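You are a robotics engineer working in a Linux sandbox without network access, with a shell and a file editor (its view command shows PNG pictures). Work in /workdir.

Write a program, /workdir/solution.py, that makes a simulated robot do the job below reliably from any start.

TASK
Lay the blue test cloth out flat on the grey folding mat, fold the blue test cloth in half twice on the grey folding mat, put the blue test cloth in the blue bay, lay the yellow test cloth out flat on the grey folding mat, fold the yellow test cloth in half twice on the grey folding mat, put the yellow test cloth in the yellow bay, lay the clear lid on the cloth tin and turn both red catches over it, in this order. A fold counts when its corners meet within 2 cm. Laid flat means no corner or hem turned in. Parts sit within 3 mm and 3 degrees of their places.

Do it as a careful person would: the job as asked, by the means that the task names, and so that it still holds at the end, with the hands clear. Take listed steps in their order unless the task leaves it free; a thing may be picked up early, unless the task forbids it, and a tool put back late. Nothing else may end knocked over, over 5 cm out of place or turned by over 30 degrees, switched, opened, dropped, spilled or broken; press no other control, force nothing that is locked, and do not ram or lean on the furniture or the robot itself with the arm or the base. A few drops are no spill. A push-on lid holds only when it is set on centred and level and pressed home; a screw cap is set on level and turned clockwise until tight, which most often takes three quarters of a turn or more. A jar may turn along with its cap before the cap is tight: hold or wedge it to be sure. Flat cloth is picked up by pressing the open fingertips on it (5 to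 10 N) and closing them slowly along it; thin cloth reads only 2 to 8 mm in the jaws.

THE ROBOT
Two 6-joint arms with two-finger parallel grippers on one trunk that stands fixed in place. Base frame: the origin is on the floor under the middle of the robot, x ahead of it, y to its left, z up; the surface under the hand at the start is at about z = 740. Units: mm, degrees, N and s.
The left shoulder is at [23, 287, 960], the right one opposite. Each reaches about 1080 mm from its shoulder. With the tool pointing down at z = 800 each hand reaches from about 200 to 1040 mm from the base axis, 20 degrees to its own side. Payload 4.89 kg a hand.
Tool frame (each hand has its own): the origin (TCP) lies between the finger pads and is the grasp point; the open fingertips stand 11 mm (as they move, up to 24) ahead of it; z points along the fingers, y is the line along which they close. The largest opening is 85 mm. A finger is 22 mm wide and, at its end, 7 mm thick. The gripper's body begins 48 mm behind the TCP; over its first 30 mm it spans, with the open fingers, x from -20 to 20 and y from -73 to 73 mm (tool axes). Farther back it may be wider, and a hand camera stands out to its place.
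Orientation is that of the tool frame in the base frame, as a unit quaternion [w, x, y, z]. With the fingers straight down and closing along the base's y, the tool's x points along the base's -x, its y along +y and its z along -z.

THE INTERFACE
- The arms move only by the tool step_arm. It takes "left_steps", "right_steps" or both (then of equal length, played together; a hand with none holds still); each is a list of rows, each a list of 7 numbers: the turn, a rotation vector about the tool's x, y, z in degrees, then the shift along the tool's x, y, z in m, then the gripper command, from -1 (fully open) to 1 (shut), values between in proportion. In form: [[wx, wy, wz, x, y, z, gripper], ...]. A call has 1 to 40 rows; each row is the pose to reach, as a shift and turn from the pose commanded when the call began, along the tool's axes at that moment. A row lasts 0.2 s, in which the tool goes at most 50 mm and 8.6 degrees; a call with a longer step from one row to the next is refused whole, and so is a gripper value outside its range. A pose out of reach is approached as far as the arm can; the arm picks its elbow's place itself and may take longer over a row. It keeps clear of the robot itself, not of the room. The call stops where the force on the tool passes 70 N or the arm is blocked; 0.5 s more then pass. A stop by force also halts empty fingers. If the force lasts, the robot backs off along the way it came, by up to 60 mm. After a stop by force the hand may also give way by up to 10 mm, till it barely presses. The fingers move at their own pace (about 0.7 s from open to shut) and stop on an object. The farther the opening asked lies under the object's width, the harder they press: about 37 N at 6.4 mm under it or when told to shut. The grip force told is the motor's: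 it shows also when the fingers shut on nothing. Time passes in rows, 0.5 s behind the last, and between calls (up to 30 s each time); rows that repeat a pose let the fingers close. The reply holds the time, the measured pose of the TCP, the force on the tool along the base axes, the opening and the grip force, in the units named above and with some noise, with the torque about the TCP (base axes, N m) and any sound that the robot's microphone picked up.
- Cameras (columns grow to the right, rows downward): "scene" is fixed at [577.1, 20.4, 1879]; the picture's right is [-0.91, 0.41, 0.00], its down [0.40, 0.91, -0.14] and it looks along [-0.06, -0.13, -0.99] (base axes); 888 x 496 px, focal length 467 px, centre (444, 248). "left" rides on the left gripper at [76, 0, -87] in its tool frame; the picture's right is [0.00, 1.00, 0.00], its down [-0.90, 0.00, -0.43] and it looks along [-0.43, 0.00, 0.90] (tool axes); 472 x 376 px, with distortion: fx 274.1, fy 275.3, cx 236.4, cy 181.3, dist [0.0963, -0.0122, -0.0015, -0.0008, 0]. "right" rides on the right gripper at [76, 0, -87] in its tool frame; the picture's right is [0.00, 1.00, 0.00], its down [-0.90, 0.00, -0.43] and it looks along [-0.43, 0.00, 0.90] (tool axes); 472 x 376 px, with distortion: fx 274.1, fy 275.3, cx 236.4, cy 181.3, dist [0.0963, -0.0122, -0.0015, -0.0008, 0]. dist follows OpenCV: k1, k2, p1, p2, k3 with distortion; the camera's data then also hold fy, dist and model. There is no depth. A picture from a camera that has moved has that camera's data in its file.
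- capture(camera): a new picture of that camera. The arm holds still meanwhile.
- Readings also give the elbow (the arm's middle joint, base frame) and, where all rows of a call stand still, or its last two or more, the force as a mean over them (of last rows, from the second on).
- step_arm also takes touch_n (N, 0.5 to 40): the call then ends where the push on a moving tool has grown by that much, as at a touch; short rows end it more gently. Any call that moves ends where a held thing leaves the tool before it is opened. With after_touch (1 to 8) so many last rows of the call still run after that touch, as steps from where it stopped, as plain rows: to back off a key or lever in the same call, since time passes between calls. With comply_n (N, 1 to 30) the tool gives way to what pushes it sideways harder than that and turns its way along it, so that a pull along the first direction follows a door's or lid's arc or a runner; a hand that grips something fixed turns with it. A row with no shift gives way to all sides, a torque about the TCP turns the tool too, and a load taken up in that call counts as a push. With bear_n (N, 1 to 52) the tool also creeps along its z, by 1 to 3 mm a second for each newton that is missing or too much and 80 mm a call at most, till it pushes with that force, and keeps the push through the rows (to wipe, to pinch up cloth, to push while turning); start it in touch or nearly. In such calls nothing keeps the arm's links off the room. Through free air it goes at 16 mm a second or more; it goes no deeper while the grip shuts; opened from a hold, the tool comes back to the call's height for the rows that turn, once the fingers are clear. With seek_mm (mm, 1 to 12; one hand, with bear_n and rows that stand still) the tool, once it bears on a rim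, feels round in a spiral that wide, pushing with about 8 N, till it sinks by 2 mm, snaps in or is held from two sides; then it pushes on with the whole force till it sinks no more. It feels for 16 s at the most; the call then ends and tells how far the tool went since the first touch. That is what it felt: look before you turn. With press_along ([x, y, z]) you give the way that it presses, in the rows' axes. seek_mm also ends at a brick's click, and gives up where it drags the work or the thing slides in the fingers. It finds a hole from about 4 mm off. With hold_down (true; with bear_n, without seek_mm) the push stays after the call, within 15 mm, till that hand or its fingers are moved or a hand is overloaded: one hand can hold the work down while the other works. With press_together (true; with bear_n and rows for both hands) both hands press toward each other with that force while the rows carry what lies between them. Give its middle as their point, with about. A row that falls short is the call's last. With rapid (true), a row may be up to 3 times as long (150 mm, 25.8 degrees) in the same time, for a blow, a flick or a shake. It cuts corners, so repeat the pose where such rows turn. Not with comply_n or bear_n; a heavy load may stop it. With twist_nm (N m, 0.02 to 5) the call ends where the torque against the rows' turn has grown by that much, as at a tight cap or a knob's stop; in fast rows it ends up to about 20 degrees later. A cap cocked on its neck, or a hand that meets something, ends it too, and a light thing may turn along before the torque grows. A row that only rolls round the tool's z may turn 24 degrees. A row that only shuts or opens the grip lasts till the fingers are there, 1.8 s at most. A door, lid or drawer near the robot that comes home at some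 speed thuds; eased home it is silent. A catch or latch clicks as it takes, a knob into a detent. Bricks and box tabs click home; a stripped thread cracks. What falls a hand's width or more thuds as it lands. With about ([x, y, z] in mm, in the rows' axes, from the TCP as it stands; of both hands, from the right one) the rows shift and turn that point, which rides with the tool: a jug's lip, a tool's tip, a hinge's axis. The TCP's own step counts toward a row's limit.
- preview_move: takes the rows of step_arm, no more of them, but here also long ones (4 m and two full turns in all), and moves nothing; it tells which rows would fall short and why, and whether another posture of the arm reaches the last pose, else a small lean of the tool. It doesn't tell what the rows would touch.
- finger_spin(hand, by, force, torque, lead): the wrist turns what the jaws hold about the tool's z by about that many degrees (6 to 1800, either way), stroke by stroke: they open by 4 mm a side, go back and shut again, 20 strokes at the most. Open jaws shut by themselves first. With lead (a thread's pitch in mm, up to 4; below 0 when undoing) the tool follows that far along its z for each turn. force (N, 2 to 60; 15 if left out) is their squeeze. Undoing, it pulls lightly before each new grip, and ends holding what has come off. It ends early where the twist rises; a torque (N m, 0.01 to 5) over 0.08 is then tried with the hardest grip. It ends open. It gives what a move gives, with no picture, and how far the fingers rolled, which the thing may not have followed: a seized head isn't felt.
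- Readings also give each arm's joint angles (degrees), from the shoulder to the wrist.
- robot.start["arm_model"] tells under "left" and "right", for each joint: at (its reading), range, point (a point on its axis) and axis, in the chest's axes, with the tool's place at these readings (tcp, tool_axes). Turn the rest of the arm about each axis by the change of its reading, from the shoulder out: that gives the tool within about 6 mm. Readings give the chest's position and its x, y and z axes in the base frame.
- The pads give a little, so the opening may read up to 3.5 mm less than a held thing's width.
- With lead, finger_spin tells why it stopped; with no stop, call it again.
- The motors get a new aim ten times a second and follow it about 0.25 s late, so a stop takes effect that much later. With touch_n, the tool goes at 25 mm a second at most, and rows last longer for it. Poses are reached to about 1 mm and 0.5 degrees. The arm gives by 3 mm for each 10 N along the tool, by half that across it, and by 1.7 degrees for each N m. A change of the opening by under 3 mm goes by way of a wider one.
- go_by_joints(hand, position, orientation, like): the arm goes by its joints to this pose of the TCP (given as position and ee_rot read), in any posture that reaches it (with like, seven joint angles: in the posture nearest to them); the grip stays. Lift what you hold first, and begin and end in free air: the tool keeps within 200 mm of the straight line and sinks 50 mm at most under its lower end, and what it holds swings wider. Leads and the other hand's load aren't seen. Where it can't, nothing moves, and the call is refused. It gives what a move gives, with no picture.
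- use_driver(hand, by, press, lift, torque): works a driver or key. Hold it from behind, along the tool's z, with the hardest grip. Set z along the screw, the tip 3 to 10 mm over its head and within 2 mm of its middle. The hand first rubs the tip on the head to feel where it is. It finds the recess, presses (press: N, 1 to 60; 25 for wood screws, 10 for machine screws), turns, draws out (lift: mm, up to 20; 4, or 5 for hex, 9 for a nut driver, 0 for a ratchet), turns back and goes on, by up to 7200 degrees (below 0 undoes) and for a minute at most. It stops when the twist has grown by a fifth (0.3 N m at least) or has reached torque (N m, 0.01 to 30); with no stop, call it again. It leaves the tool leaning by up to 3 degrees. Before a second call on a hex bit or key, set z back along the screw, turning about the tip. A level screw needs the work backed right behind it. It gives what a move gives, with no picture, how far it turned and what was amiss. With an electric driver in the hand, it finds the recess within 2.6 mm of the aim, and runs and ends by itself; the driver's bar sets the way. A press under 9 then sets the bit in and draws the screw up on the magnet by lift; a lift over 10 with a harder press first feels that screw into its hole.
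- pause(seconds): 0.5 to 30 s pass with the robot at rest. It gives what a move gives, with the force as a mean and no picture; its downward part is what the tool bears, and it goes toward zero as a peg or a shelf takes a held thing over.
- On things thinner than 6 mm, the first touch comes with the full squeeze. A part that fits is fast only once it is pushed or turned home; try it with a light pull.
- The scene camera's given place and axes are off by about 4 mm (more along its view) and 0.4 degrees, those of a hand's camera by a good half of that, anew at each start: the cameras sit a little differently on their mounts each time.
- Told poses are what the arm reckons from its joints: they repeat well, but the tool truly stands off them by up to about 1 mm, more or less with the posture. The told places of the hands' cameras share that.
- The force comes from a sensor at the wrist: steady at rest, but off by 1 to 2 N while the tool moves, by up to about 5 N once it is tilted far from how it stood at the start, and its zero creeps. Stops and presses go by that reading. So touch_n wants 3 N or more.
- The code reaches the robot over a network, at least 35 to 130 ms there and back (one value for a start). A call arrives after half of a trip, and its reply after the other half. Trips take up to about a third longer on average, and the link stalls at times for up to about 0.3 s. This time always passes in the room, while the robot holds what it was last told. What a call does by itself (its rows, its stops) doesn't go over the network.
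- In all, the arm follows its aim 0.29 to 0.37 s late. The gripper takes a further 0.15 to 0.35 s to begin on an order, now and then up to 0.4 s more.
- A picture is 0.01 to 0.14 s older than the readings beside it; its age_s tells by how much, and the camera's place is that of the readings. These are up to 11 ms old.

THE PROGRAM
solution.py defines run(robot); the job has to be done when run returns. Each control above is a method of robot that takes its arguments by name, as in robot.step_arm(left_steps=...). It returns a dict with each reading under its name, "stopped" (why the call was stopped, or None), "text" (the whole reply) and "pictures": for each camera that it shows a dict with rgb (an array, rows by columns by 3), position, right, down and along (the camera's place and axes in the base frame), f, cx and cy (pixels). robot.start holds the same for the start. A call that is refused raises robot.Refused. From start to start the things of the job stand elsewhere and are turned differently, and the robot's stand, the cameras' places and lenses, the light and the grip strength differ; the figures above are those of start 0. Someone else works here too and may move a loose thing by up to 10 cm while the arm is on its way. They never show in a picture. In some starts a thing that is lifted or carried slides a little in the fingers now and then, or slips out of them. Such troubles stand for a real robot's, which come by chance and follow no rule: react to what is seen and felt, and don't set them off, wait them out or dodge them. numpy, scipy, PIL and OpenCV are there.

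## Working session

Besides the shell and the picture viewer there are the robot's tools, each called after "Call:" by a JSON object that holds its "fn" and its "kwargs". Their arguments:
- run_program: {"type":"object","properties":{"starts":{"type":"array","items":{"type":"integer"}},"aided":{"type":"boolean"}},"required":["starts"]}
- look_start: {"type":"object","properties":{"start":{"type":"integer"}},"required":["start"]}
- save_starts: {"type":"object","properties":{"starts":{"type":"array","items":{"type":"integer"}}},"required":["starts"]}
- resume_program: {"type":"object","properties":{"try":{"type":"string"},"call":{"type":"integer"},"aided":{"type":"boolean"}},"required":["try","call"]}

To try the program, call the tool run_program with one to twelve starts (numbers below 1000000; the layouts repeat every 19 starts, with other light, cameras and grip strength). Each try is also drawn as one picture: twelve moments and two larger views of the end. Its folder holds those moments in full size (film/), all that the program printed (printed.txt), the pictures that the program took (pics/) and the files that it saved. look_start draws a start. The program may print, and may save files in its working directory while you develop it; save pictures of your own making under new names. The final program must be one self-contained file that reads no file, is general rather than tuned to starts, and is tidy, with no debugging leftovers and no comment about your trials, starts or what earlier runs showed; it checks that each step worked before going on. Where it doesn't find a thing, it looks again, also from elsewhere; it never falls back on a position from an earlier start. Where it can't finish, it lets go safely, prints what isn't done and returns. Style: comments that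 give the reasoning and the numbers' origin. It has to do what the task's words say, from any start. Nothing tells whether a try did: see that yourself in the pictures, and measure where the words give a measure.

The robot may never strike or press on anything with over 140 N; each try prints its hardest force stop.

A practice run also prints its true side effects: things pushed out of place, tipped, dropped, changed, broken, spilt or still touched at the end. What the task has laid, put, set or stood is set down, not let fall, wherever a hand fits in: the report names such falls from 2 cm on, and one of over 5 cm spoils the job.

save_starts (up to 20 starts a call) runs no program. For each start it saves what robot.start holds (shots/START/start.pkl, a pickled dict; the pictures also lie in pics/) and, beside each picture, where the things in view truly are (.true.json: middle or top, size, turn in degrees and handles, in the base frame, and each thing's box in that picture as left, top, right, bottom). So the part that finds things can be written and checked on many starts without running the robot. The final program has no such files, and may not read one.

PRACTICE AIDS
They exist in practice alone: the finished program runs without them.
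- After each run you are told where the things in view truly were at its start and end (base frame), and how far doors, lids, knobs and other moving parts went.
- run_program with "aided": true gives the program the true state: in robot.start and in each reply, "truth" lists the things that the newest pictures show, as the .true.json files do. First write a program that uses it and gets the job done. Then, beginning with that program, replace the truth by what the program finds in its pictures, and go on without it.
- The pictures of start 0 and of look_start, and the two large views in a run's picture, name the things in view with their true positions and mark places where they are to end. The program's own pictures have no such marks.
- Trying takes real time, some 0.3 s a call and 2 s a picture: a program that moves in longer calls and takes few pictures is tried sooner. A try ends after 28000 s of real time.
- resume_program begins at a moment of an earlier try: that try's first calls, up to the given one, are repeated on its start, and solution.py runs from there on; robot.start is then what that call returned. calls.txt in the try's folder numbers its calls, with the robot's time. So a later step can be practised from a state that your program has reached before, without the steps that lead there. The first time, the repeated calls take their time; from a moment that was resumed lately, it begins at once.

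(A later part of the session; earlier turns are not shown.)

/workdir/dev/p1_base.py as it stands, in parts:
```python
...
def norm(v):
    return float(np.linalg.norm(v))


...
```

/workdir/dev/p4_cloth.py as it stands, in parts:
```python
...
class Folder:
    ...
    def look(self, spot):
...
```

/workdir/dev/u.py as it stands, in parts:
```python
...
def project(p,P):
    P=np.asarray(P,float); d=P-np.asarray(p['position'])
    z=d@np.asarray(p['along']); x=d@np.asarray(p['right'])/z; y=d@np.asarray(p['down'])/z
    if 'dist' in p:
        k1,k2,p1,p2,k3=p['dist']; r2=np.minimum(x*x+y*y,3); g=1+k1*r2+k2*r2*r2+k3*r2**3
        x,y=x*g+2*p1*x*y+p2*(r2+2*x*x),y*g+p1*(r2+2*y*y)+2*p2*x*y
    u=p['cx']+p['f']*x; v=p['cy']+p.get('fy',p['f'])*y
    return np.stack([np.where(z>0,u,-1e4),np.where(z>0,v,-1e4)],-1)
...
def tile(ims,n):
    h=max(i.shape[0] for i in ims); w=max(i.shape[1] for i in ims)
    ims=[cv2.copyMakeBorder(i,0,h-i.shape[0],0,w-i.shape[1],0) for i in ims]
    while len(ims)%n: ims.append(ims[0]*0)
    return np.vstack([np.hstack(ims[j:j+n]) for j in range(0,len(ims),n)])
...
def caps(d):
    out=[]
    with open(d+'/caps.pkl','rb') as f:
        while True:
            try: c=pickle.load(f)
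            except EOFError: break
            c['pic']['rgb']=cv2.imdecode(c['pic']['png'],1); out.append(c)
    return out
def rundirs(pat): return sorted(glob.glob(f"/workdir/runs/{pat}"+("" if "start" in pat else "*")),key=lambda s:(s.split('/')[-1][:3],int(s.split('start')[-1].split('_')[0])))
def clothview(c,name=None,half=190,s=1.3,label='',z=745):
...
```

Call:
{"fn": "run_program", "kwargs": {"starts": [0,1,2,3,4,5,6,7,8,9,17,18], "aided": true}}

```text
start 0: the program ran to its end; ended at 643 s after 244 calls; force stops 0; side effects: none; picture: runs/040_start0/film.png
truly, at the start (base frame, mm): blue test cloth middle [859.0, 57.0, 754.0], its own corners [[763.0, 61.0, 741.0], [733.0, 14.0, 741.0], [908.0, -65.0, 764.0], [946.0, 132.0, 745.0]], 40% lying open; grey folding mat top [545.0, -82.0, 742.0], turned -90.0 degrees; blue bay top [500.0, -442.0, 744.0], turned -90.0 degrees; yellow test cloth middle [867.0, -191.0, 761.0], its own corners [[837.0, -119.0, 756.0], [829.0, -224.0, 741.0], [920.0, -296.0, 741.0], [948.0, -167.0, 741.0]], 27% lying open; yellow bay top [680.0, -442.0, 744.0], turned -90.0 degrees; clear tin lid middle [659.0, 292.0, 757.0], turned 89.0 degrees; front turn catch middle [398.0, -438.0, 800.0], turned to -0.0 degrees (shut 0.0, open 90.0); cloth tin middle [590.0, -442.0, 765.0], turned -90.0 degrees; back turn catch middle [782.0, -438.0, 800.0], turned to 0.0 degrees (shut 0.0, open 90.0)
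truly, at the end (base frame, mm): blue test cloth middle [504.0, -438.0, 768.0], its own corners [[536.0, -387.0, 745.0], [487.0, -532.0, 745.0], [556.0, -451.0, 769.0], [480.0, -304.0, 766.0]], 24% lying open; grey folding mat top [545.0, -82.0, 742.0], turned -90.0 degrees; blue bay top [500.0, -443.0, 744.0], turned -90.0 degrees; yellow test cloth middle [668.0, -429.0, 759.0], its own corners [[649.0, -301.0, 743.0], [739.0, -508.0, 745.0], [768.0, -497.0, 756.0], [616.0, -520.0, 748.0]], 34% lying open; yellow bay top [680.0, -443.0, 744.0], turned -90.0 degrees; clear tin lid middle [659.0, 292.0, 757.0], turned 89.0 degrees; front turn catch middle [398.0, -439.0, 800.0], turned to 0.0 degrees (shut 0.0, open 90.0); cloth tin middle [590.0, -443.0, 765.0], turned -90.0 degrees; back turn catch middle [782.0, -438.0, 800.0], turned to 0.0 degrees (shut 0.0, open 90.0)
truly, parts that move: front turn catch turns from 0 (shut) to 90 (open) degrees: -0 at the start, -0 to -0 on the way, 0 at the end; back turn catch turns from 0 (shut) to 90 (open) degrees: 0 at the start, 0 to 0 on the way, 0 at the end

start 1: the program ran to its end; ended at 644 s after 262 calls; force stops 0; side effects: none; picture: runs/040_start1/film.png
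truly, at the start (base frame, mm): blue test cloth middle [909.0, 57.0, 754.0], its own corners [[813.0, 61.0, 741.0], [783.0, 14.0, 741.0], [958.0, -65.0, 764.0], [996.0, 132.0, 745.0]], 40% lying open; grey folding mat top [595.0, -82.0, 742.0], turned -90.0 degrees; blue bay top [550.0, -442.0, 744.0], turned -90.0 degrees; yellow test cloth middle [966.0, -205.0, 757.0], its own corners [[936.0, -159.0, 740.0], [907.0, -245.0, 762.0], [1050.0, -291.0, 741.0], [1028.0, -160.0, 741.0]], 27% lying open; yellow bay top [730.0, -442.0, 744.0], turned -90.0 degrees; clear tin lid middle [609.0, 211.0, 759.0], turned -13.0 degrees; cloth tin middle [640.0, -442.0, 765.0], turned -90.0 degrees; back turn catch middle [832.0, -438.0, 800.0], turned to 0.0 degrees (shut 0.0, open 90.0); front turn catch middle [448.0, -438.0, 800.0], turned to -0.0 degrees (shut 0.0, open 90.0)
truly, at the end (base frame, mm): blue test cloth middle [549.0, -390.0, 767.0], its own corners [[612.0, -481.0, 745.0], [611.0, -364.0, 806.0], [639.0, -360.0, 780.0], [629.0, -359.0, 771.0]], 29% lying open; grey folding mat top [595.0, -82.0, 742.0], turned -90.0 degrees; blue bay top [550.0, -442.0, 744.0], turned -90.0 degrees; yellow test cloth middle [725.0, -380.0, 767.0], its own corners [[782.0, -481.0, 745.0], [682.0, -322.0, 749.0], [779.0, -235.0, 744.0], [732.0, -438.0, 746.0]], 41% lying open; yellow bay top [730.0, -442.0, 744.0], turned -90.0 degrees; clear tin lid middle [602.0, 281.0, 757.0], turned -90.0 degrees; front turn catch middle [448.0, -438.0, 800.0], turned to -0.0 degrees (shut 0.0, open 90.0); cloth tin middle [640.0, -442.0, 765.0], turned -90.0 degrees; back turn catch middle [832.0, -438.0, 800.0], turned to 0.0 degrees (shut 0.0, open 90.0)
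truly, parts that move: back turn catch turns from 0 (shut) to 90 (open) degrees: 0 at the start, 0 to 0 on the way, 0 at the end; front turn catch turns from 0 (shut) to 90 (open) degrees: -0 at the start, -0 to -0 on the way, -0 at the end

start 2: the program ran to its end; ended at 721 s after 293 calls; force stops 3, the hardest at 70 N; side effects: none; picture: runs/040_start2/film.png
truly, at the start (base frame, mm): blue test cloth middle [853.0, -5.0, 757.0], its own corners [[763.0, 23.0, 741.0], [775.0, -55.0, 741.0], [885.0, -102.0, 741.0], [982.0, 28.0, 745.0]], 34% lying open; grey folding mat top [495.0, -132.0, 742.0], turned -90.0 degrees; blue bay top [450.0, -492.0, 744.0], turned -90.0 degrees; yellow test cloth middle [783.0, -250.0, 758.0], its own corners [[771.0, -199.0, 740.0], [716.0, -281.0, 741.0], [828.0, -365.0, 741.0], [863.0, -224.0, 741.0]], 28% lying open; yellow bay top [630.0, -492.0, 744.0], turned -90.0 degrees; clear tin lid middle [539.0, 127.0, 759.0], turned 171.0 degrees; back turn catch middle [732.0, -488.0, 800.0], turned to 0.0 degrees (shut 0.0, open 90.0); cloth tin middle [540.0, -492.0, 765.0], turned -90.0 degrees; front turn catch middle [348.0, -488.0, 800.0], turned to -0.0 degrees (shut 0.0, open 90.0)
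truly, at the end (base frame, mm): blue test cloth middle [546.0, -249.0, 752.0], its own corners [[458.0, -333.0, 762.0], [469.0, -278.0, 743.0], [552.0, -103.0, 743.0], [610.0, -220.0, 743.0]], 41% lying open; grey folding mat top [495.0, -132.0, 742.0], turned -90.0 degrees; blue bay top [450.0, -492.0, 744.0], turned -90.0 degrees; yellow test cloth middle [625.0, -486.0, 754.0], its own corners [[687.0, -557.0, 745.0], [688.0, -482.0, 746.0], [701.0, -451.0, 745.0], [592.0, -514.0, 750.0]], 25% lying open; yellow bay top [630.0, -492.0, 744.0], turned -90.0 degrees; clear tin lid middle [502.0, 231.0, 757.0], turned 90.0 degrees; front turn catch middle [348.0, -488.0, 800.0], turned to 0.0 degrees (shut 0.0, open 90.0); cloth tin middle [540.0, -492.0, 765.0], turned -90.0 degrees; back turn catch middle [732.0, -488.0, 800.0], turned to 0.0 degrees (shut 0.0, open 90.0)
truly, parts that move: back turn catch turns from 0 (shut) to 90 (open) degrees: 0 at the start, 0 to 0 on the way, 0 at the end; front turn catch turns from 0 (shut) to 90 (open) degrees: -0 at the start, -0 to -0 on the way, 0 at the end

start 3: the program ran to its end; ended at 584 s after 240 calls; force stops 0; side effects: none; picture: runs/040_start3/film.png
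truly, at the start (base frame, mm): blue test cloth middle [908.0, 16.0, 755.0], its own corners [[817.0, 43.0, 741.0], [861.0, -47.0, 741.0], [941.0, -73.0, 741.0], [1033.0, 86.0, 747.0]], 34% lying open; grey folding mat top [595.0, -132.0, 742.0], turned -90.0 degrees; blue bay top [550.0, -492.0, 744.0], turned -90.0 degrees; yellow test cloth middle [892.0, -235.0, 755.0], its own corners [[882.0, -181.0, 740.0], [814.0, -237.0, 752.0], [911.0, -353.0, 741.0], [977.0, -240.0, 741.0]], 28% lying open; yellow bay top [730.0, -492.0, 744.0], turned -90.0 degrees; clear tin lid middle [714.0, 235.0, 757.0], turned -88.0 degrees; front turn catch middle [448.0, -488.0, 800.0], turned to -0.0 degrees (shut 0.0, open 90.0); cloth tin middle [640.0, -492.0, 765.0], turned -90.0 degrees; back turn catch middle [832.0, -488.0, 800.0], turned to 0.0 degrees (shut 0.0, open 90.0)
truly, at the end (base frame, mm): blue test cloth middle [555.0, -464.0, 762.0], its own corners [[568.0, -517.0, 745.0], [581.0, -331.0, 756.0], [616.0, -534.0, 750.0], [589.0, -484.0, 766.0]], 34% lying open; grey folding mat top [595.0, -132.0, 742.0], turned -90.0 degrees; blue bay top [550.0, -492.0, 744.0], turned -90.0 degrees; yellow test cloth middle [719.0, -451.0, 761.0], its own corners [[798.0, -413.0, 775.0], [794.0, -408.0, 767.0], [792.0, -531.0, 750.0], [795.0, -529.0, 749.0]], 29% lying open; yellow bay top [730.0, -492.0, 744.0], turned -90.0 degrees; clear tin lid middle [714.0, 235.0, 757.0], turned -88.0 degrees; front turn catch middle [448.0, -488.0, 800.0], turned to -0.0 degrees (shut 0.0, open 90.0); cloth tin middle [640.0, -492.0, 765.0], turned -90.0 degrees; back turn catch middle [832.0, -488.0, 800.0], turned to 0.0 degrees (shut 0.0, open 90.0)
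truly, parts that move: front turn catch turns from 0 (shut) to 90 (open) degrees: -0 at the start, -0 to -0 on the way, -0 at the end; back turn catch turns from 0 (shut) to 90 (open) degrees: 0 at the start, 0 to 0 on the way, 0 at the end

start 4: the program ran to its end; ended at 566 s after 218 calls; force stops 0; side effects: none; picture: runs/040_start4/film.png
truly, at the start (base frame, mm): blue test cloth middle [859.0, 57.0, 754.0], its own corners [[763.0, 61.0, 741.0], [733.0, 14.0, 741.0], [908.0, -65.0, 764.0], [946.0, 132.0, 745.0]], 40% lying open; grey folding mat top [545.0, -82.0, 742.0], turned -90.0 degrees; blue bay top [500.0, -442.0, 744.0], turned -90.0 degrees; yellow test cloth middle [808.0, -184.0, 759.0], its own corners [[796.0, -154.0, 741.0], [749.0, -231.0, 741.0], [862.0, -292.0, 741.0], [882.0, -133.0, 741.0]], 27% lying open; yellow bay top [680.0, -442.0, 744.0], turned -90.0 degrees; clear tin lid middle [628.0, 296.0, 757.0], turned 103.0 degrees; front turn catch middle [398.0, -438.0, 800.0], turned to -0.0 degrees (shut 0.0, open 90.0); cloth tin middle [590.0, -442.0, 765.0], turned -90.0 degrees; back turn catch middle [782.0, -438.0, 800.0], turned to 0.0 degrees (shut 0.0, open 90.0)
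truly, at the end (base frame, mm): blue test cloth middle [497.0, -425.0, 751.0], its own corners [[545.0, -520.0, 746.0], [577.0, -431.0, 745.0], [585.0, -417.0, 745.0], [553.0, -508.0, 745.0]], 29% lying open; grey folding mat top [545.0, -82.0, 742.0], turned -90.0 degrees; blue bay top [500.0, -442.0, 744.0], turned -90.0 degrees; yellow test cloth middle [679.0, -417.0, 759.0], its own corners [[721.0, -318.0, 744.0], [767.0, -476.0, 748.0], [764.0, -479.0, 766.0], [632.0, -462.0, 753.0]], 30% lying open; yellow bay top [680.0, -442.0, 744.0], turned -90.0 degrees; clear tin lid middle [628.0, 296.0, 757.0], turned 103.0 degrees; front turn catch middle [398.0, -438.0, 800.0], turned to 0.0 degrees (shut 0.0, open 90.0); cloth tin middle [590.0, -442.0, 765.0], turned -90.0 degrees; back turn catch middle [782.0, -438.0, 800.0], turned to 0.0 degrees (shut 0.0, open 90.0)
truly, parts that move: front turn catch turns from 0 (shut) to 90 (open) degrees: -0 at the start, -0 to -0 on the way, 0 at the end; back turn catch turns from 0 (shut) to 90 (open) degrees: 0 at the start, 0 to 0 on the way, 0 at the end

start 5: the program ran to its end; ended at 661 s after 258 calls; force stops 0; side effects: none; picture: runs/040_start5/film.png
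truly, at the start (base frame, mm): blue test cloth middle [875.0, 34.0, 754.0], its own corners [[784.0, 32.0, 741.0], [775.0, -30.0, 741.0], [936.0, -93.0, 746.0], [994.0, 109.0, 748.0]], 40% lying open; grey folding mat top [545.0, -82.0, 742.0], turned -90.0 degrees; blue bay top [500.0, -442.0, 744.0], turned -90.0 degrees; yellow test cloth middle [836.0, -211.0, 755.0], its own corners [[810.0, -181.0, 741.0], [755.0, -236.0, 756.0], [874.0, -329.0, 741.0], [922.0, -182.0, 741.0]], 32% lying open; yellow bay top [680.0, -442.0, 744.0], turned -90.0 degrees; clear tin lid middle [616.0, 320.0, 757.0], turned -86.0 degrees; back turn catch middle [782.0, -438.0, 800.0], turned to 0.0 degrees (shut 0.0, open 90.0); cloth tin middle [590.0, -442.0, 765.0], turned -90.0 degrees; front turn catch middle [398.0, -438.0, 800.0], turned to -0.0 degrees (shut 0.0, open 90.0)
truly, at the end (base frame, mm): blue test cloth middle [499.0, -443.0, 756.0], its own corners [[516.0, -505.0, 747.0], [542.0, -477.0, 748.0], [555.0, -502.0, 766.0], [563.0, -396.0, 751.0]], 24% lying open; grey folding mat top [545.0, -82.0, 742.0], turned -90.0 degrees; blue bay top [500.0, -442.0, 744.0], turned -90.0 degrees; yellow test cloth middle [687.0, -446.0, 757.0], its own corners [[739.0, -483.0, 760.0], [767.0, -487.0, 745.0], [760.0, -497.0, 745.0], [703.0, -509.0, 749.0]], 23% lying open; yellow bay top [680.0, -442.0, 744.0], turned -90.0 degrees; clear tin lid middle [616.0, 320.0, 757.0], turned -86.0 degrees; front turn catch middle [398.0, -438.0, 800.0], turned to 0.0 degrees (shut 0.0, open 90.0); cloth tin middle [590.0, -442.0, 765.0], turned -90.0 degrees; back turn catch middle [782.0, -438.0, 800.0], turned to 0.0 degrees (shut 0.0, open 90.0)
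truly, parts that move: back turn catch turns from 0 (shut) to 90 (open) degrees: 0 at the start, 0 to 0 on the way, 0 at the end; front turn catch turns from 0 (shut) to 90 (open) degrees: -0 at the start, -0 to -0 on the way, 0 at the end

start 6: the program ran to its end; ended at 657 s after 251 calls; force stops 0; side effects: none; picture: runs/040_start6/film.png
truly, at the start (base frame, mm): blue test cloth middle [909.0, 57.0, 754.0], its own corners [[813.0, 61.0, 741.0], [783.0, 14.0, 741.0], [958.0, -65.0, 764.0], [996.0, 132.0, 745.0]], 40% lying open; grey folding mat top [595.0, -82.0, 742.0], turned -90.0 degrees; blue bay top [550.0, -442.0, 744.0], turned -90.0 degrees; yellow test cloth middle [979.0, -189.0, 755.0], its own corners [[943.0, -117.0, 746.0], [900.0, -213.0, 747.0], [989.0, -329.0, 741.0], [1083.0, -160.0, 741.0]], 33% lying open; yellow bay top [730.0, -442.0, 744.0], turned -90.0 degrees; clear tin lid middle [573.0, 175.0, 759.0], turned -19.0 degrees; front turn catch middle [448.0, -438.0, 800.0], turned to -0.0 degrees (shut 0.0, open 90.0); cloth tin middle [640.0, -442.0, 765.0], turned -90.0 degrees
truly, at the end (base frame, mm): blue test cloth middle [551.0, -424.0, 762.0], its own corners [[551.0, -530.0, 750.0], [612.0, -530.0, 749.0], [625.0, -289.0, 743.0], [515.0, -356.0, 745.0]], 40% lying open; grey folding mat top [595.0, -82.0, 742.0], turned -90.0 degrees; blue bay top [550.0, -442.0, 744.0], turned -90.0 degrees; yellow test cloth middle [740.0, -386.0, 770.0], its own corners [[662.0, -373.0, 748.0], [803.0, -476.0, 745.0], [668.0, -327.0, 767.0], [768.0, -256.0, 743.0]], 31% lying open; yellow bay top [730.0, -442.0, 744.0], turned -90.0 degrees; clear tin lid middle [603.0, 282.0, 757.0], turned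 -90.0 degrees; front turn catch middle [448.0, -438.0, 800.0], turned to 0.0 degrees (shut 0.0, open 90.0); cloth tin middle [640.0, -442.0, 765.0], turned -90.0 degrees; back turn catch middle [832.0, -438.0, 800.0], turned to 0.0 degrees (shut 0.0, open 90.0)
truly, parts that move: front turn catch turns from 0 (shut) to 90 (open) degrees: -0 at the start, -0 to -0 on the way, 0 at the end; back turn catch turns from 0 (shut) to 90 (open) degrees: 0 at the start, 0 to 0 on the way, 0 at the end

start 7: the program ran to its end; ended at 652 s after 258 calls; force stops 5, the hardest at 70 N; side effects: none; picture: runs/040_start7/film.png
truly, at the start (base frame, mm): blue test cloth middle [849.0, 50.0, 756.0], its own corners [[763.0, 72.0, 741.0], [780.0, 2.0, 741.0], [875.0, -48.0, 741.0], [972.0, 54.0, 747.0]], 31% lying open; grey folding mat top [495.0, -82.0, 742.0], turned -90.0 degrees; blue bay top [450.0, -442.0, 744.0], turned -90.0 degrees; yellow test cloth middle [864.0, -249.0, 758.0], its own corners [[855.0, -185.0, 740.0], [789.0, -264.0, 754.0], [903.0, -365.0, 741.0], [942.0, -220.0, 741.0]], 30% lying open; yellow bay top [630.0, -442.0, 744.0], turned -90.0 degrees; clear tin lid middle [509.0, 184.0, 759.0], turned -165.0 degrees; back turn catch middle [732.0, -438.0, 800.0], turned to 0.0 degrees (shut 0.0, open 90.0); cloth tin middle [540.0, -442.0, 765.0], turned -90.0 degrees; front turn catch middle [348.0, -438.0, 800.0], turned to -0.0 degrees (shut 0.0, open 90.0)
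truly, at the end (base frame, mm): blue test cloth middle [443.0, -389.0, 769.0], its own corners [[514.0, -303.0, 743.0], [516.0, -340.0, 794.0], [513.0, -491.0, 757.0], [403.0, -424.0, 745.0]], 31% lying open; grey folding mat top [495.0, -82.0, 742.0], turned -90.0 degrees; blue bay top [450.0, -442.0, 744.0], turned -90.0 degrees; yellow test cloth middle [625.0, -396.0, 768.0], its own corners [[695.0, -487.0, 753.0], [682.0, -489.0, 755.0], [679.0, -338.0, 781.0], [678.0, -343.0, 785.0]], 28% lying open; yellow bay top [630.0, -442.0, 744.0], turned -90.0 degrees; clear tin lid middle [504.0, 284.0, 757.0], turned -90.0 degrees; front turn catch middle [348.0, -438.0, 800.0], turned to 0.0 degrees (shut 0.0, open 90.0); cloth tin middle [540.0, -442.0, 765.0], turned -90.0 degrees; back turn catch middle [732.0, -438.0, 800.0], turned to 0.0 degrees (shut 0.0, open 90.0)
truly, parts that move: back turn catch turns from 0 (shut) to 90 (open) degrees: 0 at the start, 0 to 0 on the way, 0 at the end; front turn catch turns from 0 (shut) to 90 (open) degrees: -0 at the start, -0 to -0 on the way, 0 at the end

start 8: the program ran to its end; ended at 523 s after 215 calls; force stops 1, the hardest at 70 N; side effects: none; picture: runs/040_start8/film.png
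truly, at the start (base frame, mm): blue test cloth middle [822.0, 58.0, 754.0], its own corners [[733.0, 81.0, 741.0], [737.0, 16.0, 741.0], [808.0, -43.0, 741.0], [962.0, 76.0, 746.0]], 37% lying open; grey folding mat top [445.0, -82.0, 742.0], turned -90.0 degrees; blue bay top [400.0, -442.0, 744.0], turned -90.0 degrees; yellow test cloth middle [778.0, -223.0, 755.0], its own corners [[753.0, -172.0, 741.0], [705.0, -252.0, 755.0], [823.0, -334.0, 741.0], [899.0, -208.0, 741.0]], 33% lying open; yellow bay top [580.0, -442.0, 744.0], turned -90.0 degrees; clear tin lid middle [424.0, 197.0, 759.0], turned 175.0 degrees; back turn catch middle [682.0, -438.0, 800.0], turned to 0.0 degrees (shut 0.0, open 90.0); cloth tin middle [490.0, -442.0, 765.0], turned -90.0 degrees; front turn catch middle [298.0, -438.0, 800.0], turned to -0.0 degrees (shut 0.0, open 90.0)
truly, at the end (base frame, mm): blue test cloth middle [418.0, -408.0, 768.0], its own corners [[492.0, -325.0, 741.0], [412.0, -463.0, 755.0], [455.0, -506.0, 757.0], [445.0, -517.0, 747.0]], 31% lying open; grey folding mat top [445.0, -82.0, 742.0], turned -90.0 degrees; blue bay top [400.0, -442.0, 744.0], turned -90.0 degrees; yellow test cloth middle [556.0, -345.0, 768.0], its own corners [[561.0, -447.0, 744.0], [569.0, -350.0, 758.0], [517.0, -217.0, 743.0], [499.0, -235.0, 743.0]], 36% lying open; yellow bay top [580.0, -442.0, 744.0], turned -90.0 degrees; clear tin lid middle [449.0, 284.0, 757.0], turned 90.0 degrees; front turn catch middle [298.0, -438.0, 800.0], turned to 0.0 degrees (shut 0.0, open 90.0); cloth tin middle [490.0, -442.0, 765.0], turned -90.0 degrees; back turn catch middle [682.0, -438.0, 800.0], turned to 0.0 degrees (shut 0.0, open 90.0)
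truly, parts that move: back turn catch turns from 0 (shut) to 90 (open) degrees: 0 at the start, 0 to 0 on the way, 0 at the end; front turn catch turns from 0 (shut) to 90 (open) degrees: -0 at the start, -0 to -0 on the way, 0 at the end

start 9: the program ran to its end; ended at 680 s after 280 calls; force stops 11, the hardest at 70 N; side effects: none; picture: runs/040_start9/film.png
truly, at the start (base frame, mm): blue test cloth middle [772.0, -14.0, 756.0], its own corners [[679.0, 9.0, 741.0], [704.0, -57.0, 741.0], [792.0, -111.0, 741.0], [906.0, 26.0, 747.0]], 38% lying open; grey folding mat top [445.0, -132.0, 742.0], turned -90.0 degrees; blue bay top [400.0, -492.0, 744.0], turned -90.0 degrees; yellow test cloth middle [795.0, -276.0, 756.0], its own corners [[775.0, -221.0, 741.0], [724.0, -292.0, 762.0], [822.0, -392.0, 743.0], [876.0, -258.0, 741.0]], 30% lying open; yellow bay top [580.0, -492.0, 744.0], turned -90.0 degrees; clear tin lid middle [555.0, 242.0, 757.0], turned -89.0 degrees; back turn catch middle [682.0, -488.0, 800.0], turned to 0.0 degrees (shut 0.0, open 90.0); cloth tin middle [490.0, -492.0, 765.0], turned -90.0 degrees; front turn catch middle [298.0, -488.0, 800.0], turned to -0.0 degrees (shut 0.0, open 90.0)
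truly, at the end (base frame, mm): blue test cloth middle [402.0, -446.0, 764.0], its own corners [[488.0, -434.0, 774.0], [488.0, -413.0, 766.0], [461.0, -535.0, 749.0], [456.0, -399.0, 805.0]], 28% lying open; grey folding mat top [445.0, -132.0, 742.0], turned -90.0 degrees; blue bay top [400.0, -492.0, 744.0], turned -90.0 degrees; yellow test cloth middle [567.0, -417.0, 773.0], its own corners [[606.0, -346.0, 743.0], [560.0, -554.0, 749.0], [677.0, -382.0, 762.0], [600.0, -310.0, 743.0]], 38% lying open; yellow bay top [580.0, -492.0, 744.0], turned -90.0 degrees; clear tin lid middle [555.0, 242.0, 757.0], turned -89.0 degrees; front turn catch middle [298.0, -488.0, 800.0], turned to -0.0 degrees (shut 0.0, open 90.0); cloth tin middle [490.0, -492.0, 765.0], turned -90.0 degrees; back turn catch middle [682.0, -488.0, 800.0], turned to 0.0 degrees (shut 0.0, open 90.0)
truly, parts that move: back turn catch turns from 0 (shut) to 90 (open) degrees: 0 at the start, 0 to 0 on the way, 0 at the end; front turn catch turns from 0 (shut) to 90 (open) degrees: -0 at the start, -0 to -0 on the way, -0 at the end

start 17: the program ran to its end; ended at 631 s after 278 calls; force stops 0; side effects: none; picture: runs/040_start17/film.png
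truly, at the start (base frame, mm): blue test cloth middle [872.0, 40.0, 755.0], its own corners [[788.0, 50.0, 741.0], [806.0, -23.0, 741.0], [888.0, -62.0, 741.0], [997.0, 105.0, 745.0]], 37% lying open; grey folding mat top [545.0, -82.0, 742.0], turned -90.0 degrees; blue bay top [500.0, -442.0, 744.0], turned -90.0 degrees; yellow test cloth middle [903.0, -193.0, 758.0], its own corners [[889.0, -152.0, 741.0], [843.0, -231.0, 741.0], [958.0, -303.0, 741.0], [982.0, -144.0, 741.0]], 27% lying open; yellow bay top [680.0, -442.0, 744.0], turned -90.0 degrees; clear tin lid middle [507.0, 201.0, 759.0], turned 179.0 degrees; front turn catch middle [398.0, -438.0, 800.0], turned to -0.0 degrees (shut 0.0, open 90.0); cloth tin middle [590.0, -442.0, 765.0], turned -90.0 degrees; back turn catch middle [782.0, -438.0, 800.0], turned to 0.0 degrees (shut 0.0, open 90.0)
truly, at the end (base frame, mm): blue test cloth middle [562.0, -271.0, 753.0], its own corners [[635.0, -227.0, 749.0], [691.0, -341.0, 743.0], [590.0, -221.0, 742.0], [417.0, -238.0, 773.0]], 39% lying open; grey folding mat top [545.0, -82.0, 742.0], turned -90.0 degrees; blue bay top [500.0, -442.0, 744.0], turned -90.0 degrees; yellow test cloth middle [663.0, -356.0, 768.0], its own corners [[714.0, -513.0, 745.0], [752.0, -285.0, 741.0], [627.0, -192.0, 751.0], [707.0, -341.0, 778.0]], 49% lying open; yellow bay top [680.0, -442.0, 744.0], turned -90.0 degrees; clear tin lid middle [554.0, 282.0, 757.0], turned 90.0 degrees; front turn catch middle [398.0, -438.0, 800.0], turned to 0.0 degrees (shut 0.0, open 90.0); cloth tin middle [590.0, -442.0, 765.0], turned -90.0 degrees; back turn catch middle [782.0, -438.0, 800.0], turned to 0.0 degrees (shut 0.0, open 90.0)
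truly, parts that move: front turn catch turns from 0 (shut) to 90 (open) degrees: -0 at the start, -0 to -0 on the way, 0 at the end; back turn catch turns from 0 (shut) to 90 (open) degrees: 0 at the start, 0 to 0 on the way, 0 at the end

start 18: the program ran to its end; ended at 546 s after 228 calls; force stops 0; side effects: none; picture: runs/040_start18/film.png
truly, at the start (base frame, mm): blue test cloth middle [913.0, 60.0, 757.0], its own corners [[839.0, 50.0, 741.0], [846.0, -21.0, 741.0], [952.0, -51.0, 741.0], [1021.0, 142.0, 749.0]], 34% lying open; grey folding mat top [545.0, -82.0, 742.0], turned -90.0 degrees; blue bay top [500.0, -442.0, 744.0], turned -90.0 degrees; yellow test cloth middle [882.0, -204.0, 759.0], its own corners [[863.0, -153.0, 741.0], [835.0, -242.0, 747.0], [938.0, -316.0, 741.0], [945.0, -177.0, 741.0]], 27% lying open; yellow bay top [680.0, -442.0, 744.0], turned -90.0 degrees; clear tin lid middle [670.0, 304.0, 757.0], turned -94.0 degrees; front turn catch middle [398.0, -438.0, 800.0], turned to -0.0 degrees (shut 0.0, open 90.0); cloth tin middle [590.0, -442.0, 765.0], turned -90.0 degrees; back turn catch middle [782.0, -438.0, 800.0], turned to 0.0 degrees (shut 0.0, open 90.0)
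truly, at the end (base frame, mm): blue test cloth middle [496.0, -382.0, 765.0], its own corners [[448.0, -373.0, 745.0], [578.0, -489.0, 745.0], [529.0, -275.0, 743.0], [450.0, -258.0, 756.0]], 36% lying open; grey folding mat top [545.0, -82.0, 742.0], turned -90.0 degrees; blue bay top [500.0, -442.0, 744.0], turned -90.0 degrees; yellow test cloth middle [716.0, -446.0, 761.0], its own corners [[781.0, -330.0, 763.0], [695.0, -341.0, 798.0], [694.0, -467.0, 759.0], [641.0, -450.0, 746.0]], 29% lying open; yellow bay top [680.0, -442.0, 744.0], turned -90.0 degrees; clear tin lid middle [670.0, 304.0, 757.0], turned -94.0 degrees; front turn catch middle [398.0, -438.0, 800.0], turned to 0.0 degrees (shut 0.0, open 90.0); cloth tin middle [590.0, -442.0, 765.0], turned -90.0 degrees; back turn catch middle [782.0, -438.0, 800.0], turned to 0.0 degrees (shut 0.0, open 90.0)
truly, parts that move: front turn catch turns from 0 (shut) to 90 (open) degrees: -0 at the start, -0 to -0 on the way, 0 at the end; back turn catch turns from 0 (shut) to 90 (open) degrees: 0 at the start, 0 to 0 on the way, 0 at the end
```

```bash
cd /workdir; cat > dev/an.py <<'E'
import glob,re,ast,sys,numpy as np
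from u import rundirs
def parse(l):
    c=np.array(ast.literal_eval(l[l.index('[['):l.index(']]')+2])); return c,float(l.split()[-2])
def pairs(c):
    best=min(([(0,1),(2,3)],[(0,3),(1,2)]),key=lambda p:sum(np.linalg.norm(c[a]-c[b]) for a,b in p))
    return '/'.join(f"{np.linalg.norm(c[a,:2]-c[b,:2]):.0f}:{np.linalg.norm(c[a]-c[b]):.0f}" for a,b in best)
def four(c):
    d=c[:,None]-c[None]; return f"{np.linalg.norm(d[...,:2],axis=-1).max():.0f}:{np.linalg.norm(d,axis=-1).max():.0f}"
if __name__=='__main__':
  for d in rundirs(sys.argv[1]):
    s=''
    for l in open(d+'/log.txt'):
        w=l.split()
        if not w: continue
        if l.startswith('TRUE'):
            c,op=parse(l)
            if w[1]=='it0': s+='\n'+d.split('start')[1]+w[2][0]+' '
            elif w[1].startswith('it'): s+=f"{op*100:.0f} "; last=c
            elif w[1]=='fold1': s+=f"\n     z{[int(z-742) for z in last[:,2]]} F1 {pairs(c)} "
            elif w[1] in('fold2','bay'): s+=f"{w[1]} {four(c)} "
        elif l.startswith('CHOICE'):
            kw=dict(x.split('=') for x in w[2:]); s+= kw['early'] if w[1]=='points' else w[1][0]+kw['final']+kw['inset']+'t'+kw['tilt']; s+='>'
        elif l.startswith('GRIP') and min(map(float,w[1:]))<=1: s+='!'
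        elif l.startswith('GRIP') and max(map(float,w[1:]))>5: s+='#'
        elif l.startswith('BEHIND'): s+=f"b{float(w[1]):.0f} "
        elif 'STOP' in l and 'touch_n' not in l: s+='(stop)' if 'limit' in l else '(slip)'
        elif 'Error' in l or 'Trouble' in l: s+=l.strip()[:80]
    print(s[1:] if s[:1]=='\n' else s)
E
cd dev; python3 an.py 040
```

```text
0b 27 S>!29 S>43 S>(slip)!41 S>!39 S>53 S>!50 S>!47 S>36 
     z[10, 1, 1, 0] F1 189:189/168:168 
     z[10, 1, 1, 0] F1 189:189/168:168 b6 fold2 261:261 b0 bay 228:229 
0y 30 S>#57 S>88 qE44t-12>98 qE27t0>95 qV0t-8>83 hE44t-12>94 qV0t-8>84 qV0t-8>87 
     z[4, 1, 1, 1] F1 8:8/52:53 b0 fold2 159:159 b34 bay 229:230 
1b 58 B>95 qE44t0>97 qE44t0>95 qE44t0>96 qV0t-8>88 qV0t0>93 qV0t-8>89 qE27t0>95 
     z[1, 2, 2, 6] F1 23:23/13:16 b0 fold2 22:22 b0 bay 124:132 
1y 50 hE44t-12>69 B>94 qE27t0>97 qV0t0>86 qE27t0>94 qE44t-12>!88 qE44t15>(slip)!80 B>88 
     z[1, 3, 1, 1] F1 20:23/30:30 b0 fold2 187:187 b2 bay 246:246 
2b 34 B>57 B>63 hE27t0>92 qE27t0>(stop)98 qE27t0>97 qE44t15>95 qE44t15>(stop)98 qV0t0>(slip)(slip)74 (slip)
     z[3, 19, 1, 0] F1 87:88/168:168 b0 fold2 215:215 b0 (slip)bay 216:216 
2y 47 B>56 B>(slip)36 B>65 B>73 qE44t0>89 qE44t-12>(stop)64 B>76 qE44t0>91 
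     z[1, 7, 6, 1] F1 51:51/49:49 !b31 fold2 296:296 b15 fold2 110:112 b0 bay 126:126 
3b 36 B>#49 B>55 B>97 qE44t15>87 qE44t0>87 qE44t-12>87 qV0t-8>(slip)!85 qE44t15>68 
     z[12, 13, 2, 11] F1 46:46/102:102 b20 fold2 216:216 b2 bay 206:206 
3y 42 S>(slip)!39 S>75 hV0t-8>84 qE44t-12>93 qE44t0>96 qV0t-8>94 qE27t0>95 qV0t0>91 
     z[1, 1, 1, 1] F1 9:10/16:18 b0 fold2 17:21 b0 bay 123:124 
4b 28 S>47 S>51 S>77 S>76 S>66 S>66 S>66 S>66 
     z[1, 1, 28, 1] F1 45:52/57:58 b0 fold2 75:76 b0 bay 110:110 
4y 59 hE44t0>#70 B>89 qE44t15>95 qE27t0>96 qE44t15>96 qE44t-12>99 
     z[2, 10, 1, 1] F1 10:10/2:3 b0 fold2 152:153 b5 bay 169:170 
5b #36 S>47 S>!40 S>64 S>!58 S>!51 S>57 S>70 S>(slip)!67 
     z[1, 18, 1, 2] F1 33:37/117:118 b0 fold2 109:112 b0 bay 119:119 
5y 31 S>69 S>(slip)!65 S>79 S>71 S>(slip)!71 hE44t15>93 qE27t0>95 qV0t0>86 (slip)!
     z[9, 1, 1, 2] F1 235:235/197:197 #
     z[9, 1, 1, 2] F1 4:20/34:34 b0 fold2 56:56 #b0 bay 68:68 
6b 27 27 S>32 S>!31 S>46 S>61 S>62 S>72 S>69 (slip)
     z[1, 1, 1, 1] F1 193:193/211:211 
     z[1, 1, 1, 1] F1 193:193/211:211 b25 fold2 253:253 b0 bay 252:252 
6y 31 28 S>(slip)!27 S>!25 S>26 S>41 S>63 S>48 S>#69 
     z[1, 1, 7, 12] F1 81:81/49:50 b0 fold2 201:201 b0 bay 223:223 
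7b 25 S>42 S>50 S>46 S>66 S>(slip)!66 S>(slip)!66 S>(slip)!64 S>64 
     z[1, 8, 6, 1] F1 78:79/63:63 b8 fold2 162:162 b3 bay 188:189 
7y 43 B>76 B>88 qE44t-12>95 qE27t0>91 qE44t-12>92 qE27t0>(stop)94 qE27t0>94 qV0t-8>(stop)(stop)(stop)(stop)!92 
     z[1, 1, 1, 2] F1 11:12/11:11 b0 fold2 19:19 b0 bay 151:153 
8b 35 S>(slip)!34 S>31 S>#62 S>!63 S>66 S>(slip)!64 S>(slip)!64 S>(slip)!64 
     z[1, 1, 1, 1] F1 47:47/36:36 b0 fold2 49:53 #b0 bay 200:200 
8y 48 B>96 qV0t0>89 qE27t0>(stop)100 
     z[5, 1, 1, 1] F1 4:4/8:8 b0 fold2 208:208 b62 b2 bay 234:234 
9b 33 B>60 B>(stop)95 qV0t-8>88 qE27t0>(stop)93 qV0t0>84 hE44t-12>95 qE44t-12>98 qE27t0>(stop)(stop)92 
     z[9, 7, 10, 17] F1 9:18/9:16 b0 fold2 51:52 b0 bay 136:147 
9y 36 S>49 S>(slip)!48 hE44t0>95 qE44t15>(stop)(stop)(stop)(stop)90 qE27t0>95 qE44t15>(stop)(stop)(stop)92 qE27t0>96 qE44t15>94 
     z[1, 1, 1, 1] F1 4:4/20:20 b2 fold2 159:159 b85 b0 bay 247:247 
17b 38 S>50 S>57 S>57 S>73 S>(slip)!68 S>68 S>68 S>68 
     z[3, 1, 2, 11] F1 78:78/11:15 b60 fold2 265:265 b57 fold2 254:254 b63 fold2 246:246 !b5 b0 bay 207:208 
17y #34 S>42 S>!38 S>60 S>!57 S>70 S>69 S>!68 S>!66 
     z[13, 3, 18, 0] F1 38:40/20:22 #b40 fold2 228:228 b37 fold2 59:59 b0 bay 333:333 
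18b 19 25 S>!26 S>!26 S>!27 S>!29 S>35 S>45 S>!43 
     z[15, 26, 14, 1] F1 230:231/144:145 (slip)
     z[15, 26, 14, 1] F1 230:231/144:145 b0 fold2 204:204 b18 bay 264:264 
18y 39 S>!34 S>!34 S>!35 S>56 S>(slip)!56 S>(slip)!56 S>56 S>56 
     z[1, 3, 1, 0] F1 216:216/39:39 
     z[1, 3, 1, 0] F1 216:216/39:39 #b0 fold2 307:307 b0 fold2 272:272 b0 bay 184:185 
```

```bash
cd /workdir/dev; cat > look.py <<'E'
# usage: look.py RUN tagregex [half] [s] [cols] : the capture just before each TRUE line that matches
from u import *
from an import parse
import sys,re,os
def bright(im):
    im=im.astype(np.float32); return np.clip(255*(im/np.percentile(im,98))**0.8*0.85,0,255).astype(np.uint8).copy()
def items(run):
    for d in rundirs(run):
        cs={c['n']:c for c in caps(d)}; n=None; choice=''
        for l in open(d+'/log.txt'):
            m=re.match(r'\[(\d+) .*capture',l)
            if m: n=int(m.group(1))
            if l.startswith('CHOICE'): choice=l
            if l.startswith('TRUE') and n in cs:
                w=l.split(); c,op=parse(l)
                yield dict(start=d.split('start')[1],n=n,tag=w[1],colour=w[2],c=c,op=op,cap=cs[n],choice=choice,dir=d)
def view(it,half=170,s=1.2,label=''):
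    return bright(clothview(it['cap'],it['colour'],half=half,s=s,label=f"{it['start']}{it['colour'][0]} {it['n']} {it['tag']} {it['op']} "+label))
def rawview(it): 
    im=bright(it['cap']['pic']['rgb'][:,:,::-1]); cv2.putText(im,f"{it['start']}{it['colour'][0]} {it['n']} {it['tag']}",(4,14),0,.5,(0,0,255),1)
    for k,p in enumerate(project(it['cap']['pic'],it['c'])): cv2.circle(im,tuple(map(int,p)),2,(0,0,255),-1); cv2.putText(im,str(k),tuple(map(int,p)),0,.4,(255,255,255))
    return im
def save(ims,n): cv2.imwrite('v/s.jpg',tile(ims,n),[1,85]); print(len(ims))
E
cat > t13.py <<'E'
from look import *
ims=[]
for it in items('040'):
    if it['tag'].startswith('it') and 'final=E' in it['choice'] and 'points' not in it['choice'] and .9<it['op']:
        kw=dict(x.split('=') for x in it['choice'].split()[2:]); ims.append(view(it,165,1.25,kw['inset']+' '+kw['tilt']))
save(ims[:24],6)
E
python3 t13.py; grep -h "limit" ../runs/040_start{2,7,8,9}/log.txt | cut -c1-230 | head -8
```

```text
24
[70 405s t=160.3] step_arm 8  l:[390.7, 12.7, 767.3] F[-0.1, 0.2, -0.2] T[-0.04, -0.01] g1.9/33.4 r:[389.9, -193.6, 767.4] F[0.3, -0.2, 0.7] T[0.07, -0.07] g1.6/34.0 STOP stopped in row 8 (right hand): the force on the tool passed
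[103 662s t=240.5] step_arm 8  l:[382.8, 10.2, 767.1] F[1.0, 0.3, 0.1] T[-0.06, 0.12] g1.9/33.9 r:[386.2, -172.9, 767.0] F[-1.2, 0.2, 13.2] T[-0.09, -0.09] g1.9/33.6 STOP stopped in row 8 (right hand): the force on the tool passed
[220 1656s t=533.1] step_arm 2  l:[422.7, 15.9, 768.5] F[2.3, -0.4, 1.0] T[0.1, 0.14] g2.8/5.6 r:[605.7, 41.8, 767.7] F[-0.1, 0.5, 1.6] T[-0.11, -0.01] g1.9/13.0 STOP stopped in row 1 (left hand): the force on the tool passed its 
[197 1676s t=509.2] step_arm 8  l:[383.0, 23.5, 766.6] F[0.0, 0.1, 0.5] T[-0.02, -0.01] g1.9/44.0 r:[382.9, -192.3, 766.7] F[0.5, 1.6, 7.4] T[-0.17, -0.02] g1.9/44.4 STOP stopped in row 8 (right hand): the force on the tool passed
[219 1854s t=563.1] step_arm 8  l:[385.8, 41.4, 767.3] F[-0.4, 0.3, 0.6] T[-0.05, -0.06] g18.1/0.1 r:[384.6, -208.4, 767.3] F[-7.0, -1.9, 25.2] T[-0.1, 0.2] g16.6/0.5 STOP stopped in row 4 (right hand): the force on the tool passe
[220 1860s t=564.3] step_arm 4  l:[386.0, 41.3, 767.2] F[-0.2, -0.5, 1.3] T[0.02, 0.02] g5.9/0.2 r:[384.4, -208.6, 767.9] F[-0.4, 0.5, -0.8] T[-0.08, -0.07] g5.5/0.1 STOP stopped in row 2 (right hand): the force on the tool passed
[221 1866s t=565.8] step_arm 2  l:[385.7, 41.4, 767.3] F[0.1, -0.1, 1.2] T[-0.05, 0.03] g1.9/41.4 r:[383.5, -208.2, 768.0] F[-0.7, 0.1, -0.3] T[-0.01, -0.08] g0.0/29.3 STOP stopped in row 2 (right hand): the force on the tool pass
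[222 1871s t=567.1] step_arm 2  l:[385.8, 41.3, 767.3] F[-0.1, -0.4, 0.5] T[0.04, 0.01] g1.9/41.4 r:[384.3, -208.9, 767.3] F[-0.3, 0.1, -0.2] T[-0.02, -0.07] g0.0/29.2 STOP stopped in row 2 (right hand): the force on the tool pass
```

View /workdir/dev/v/s.jpg

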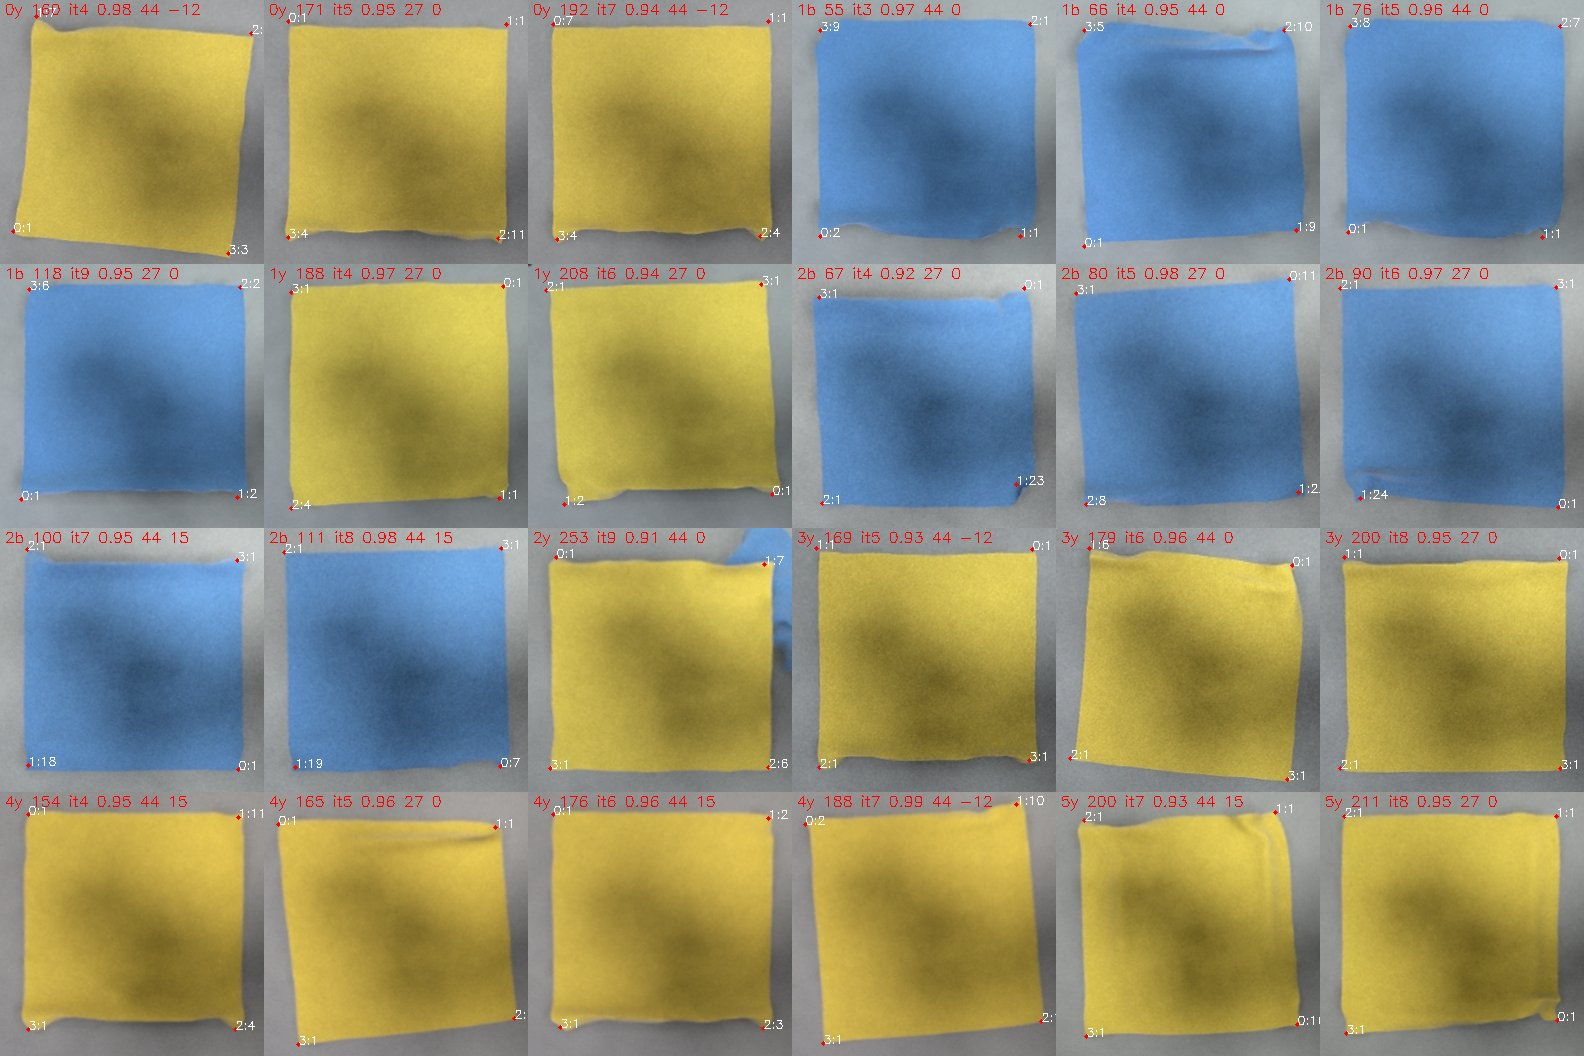

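```bash
cd /workdir/dev; cat > t13.py <<'E'
from look import *
ims=[]
sel={('1','blue'),('3','yellow'),('7','yellow'),('4','yellow'),('8','yellow'),('9','yellow')}
seen={}
for it in items('040'):
    k=(it['start'],it['colour'])
    if k in sel and it['tag'] in('fold1','held2','fold2','held4','bay') and (k,it['tag']) not in seen:
        seen[k,it['tag']]=1
        im=view(it,165,1.1) if it['tag'] in('fold1','fold2') else cv2.resize(rawview(it),(377,300))
        ims.append(im)
        if it['tag'] in ('held2','held4'): print(k,it['tag'],(it['c']-[0,0,742]).astype(int).tolist())
save(ims,5)
E
python3 t13.py; grep -h -E "TILT|KW" ../runs/040_start{1,3,4,7,8,9}/log.txt | cut -c1-130 | sed 's/early.*high=[0-9]*//' | tr '\n' ' '
```

```text
('1', 'blue') held2 [[506, -90, 74], [504, -80, 64], [701, -101, 10], [697, -90, 1]]
('1', 'blue') held4 [[700, -50, 48], [693, -59, 21], [705, -79, 11], [694, -83, 1]]
('3', 'yellow') held2 [[704, -97, 5], [706, -88, 1], [502, -84, 60], [514, -75, 76]]
('3', 'yellow') held4 [[701, -48, 47], [700, -83, 6], [695, -31, 57], [699, -37, 46]]
('4', 'yellow') held2 [[660, -98, 13], [668, -96, 13], [465, -94, 66], [411, -89, 8]]
('4', 'yellow') held4 [[660, -93, 5], [664, -58, 52], [666, -54, 56], [526, -56, 36]]
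('7', 'yellow') held2 [[427, -96, 59], [418, -79, 58], [620, -95, 1], [608, -98, 1]]
('7', 'yellow') held4 [[622, -55, 52], [613, -47, 62], [616, -84, 1], [613, -80, 2]]
('8', 'yellow') held2 [[309, -91, 6], [371, -92, 59], [570, -99, 1], [568, -91, 1]]
('8', 'yellow') held4 [[447, -111, 2], [539, -64, 36], [555, -88, 19], [566, -91, 6]]
('9', 'yellow') held2 [[563, -95, 1], [303, -84, 6], [348, -96, 75], [564, -99, 2]]
('9', 'yellow') held4 [[558, -95, 1], [453, -89, 34], [564, -82, 5], [560, -85, 2]]
30
KW  inset2=69 extra=10 tilt2=52 bite4=46 lean4=22 TILT 40 KW  inset2=69 extra=10 tilt2=52 bite4=38 lean4=22 TILT 36 KW  inset2=52 extra=10 tilt2=52 bite4=46 lean4=22 TILT 44 KW  inset2=52 extra=10 tilt2=52 bite4=46 lean4=22 TILT 44 KW  inset2=69 extra=10 tilt2=52 bite4=46 lean4=22 TILT 52 KW  inset2=69 extra=10 tilt2=52 bite4=38 lean4=22 TILT 48 KW  inset2=69 extra=10 tilt2=52 bite4=38 lean4=22 TILT 52 KW  inset2=52 extra=10 tilt2=52 bite4=38 lean4=22 TILT 52 KW  inset2=69 extra=10 tilt2=52 bite4=46 lean4=22 TILT 52 KW  inset2=52 extra=10 tilt2=52 bite4=38 lean4=22 TILT 52 KW  inset2=52 extra=10 tilt2=52 bite4=38 lean4=22 TILT 52 KW  inset2=69 extra=10 tilt2=52 bite4=38 lean4=22 TILT 52 
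```

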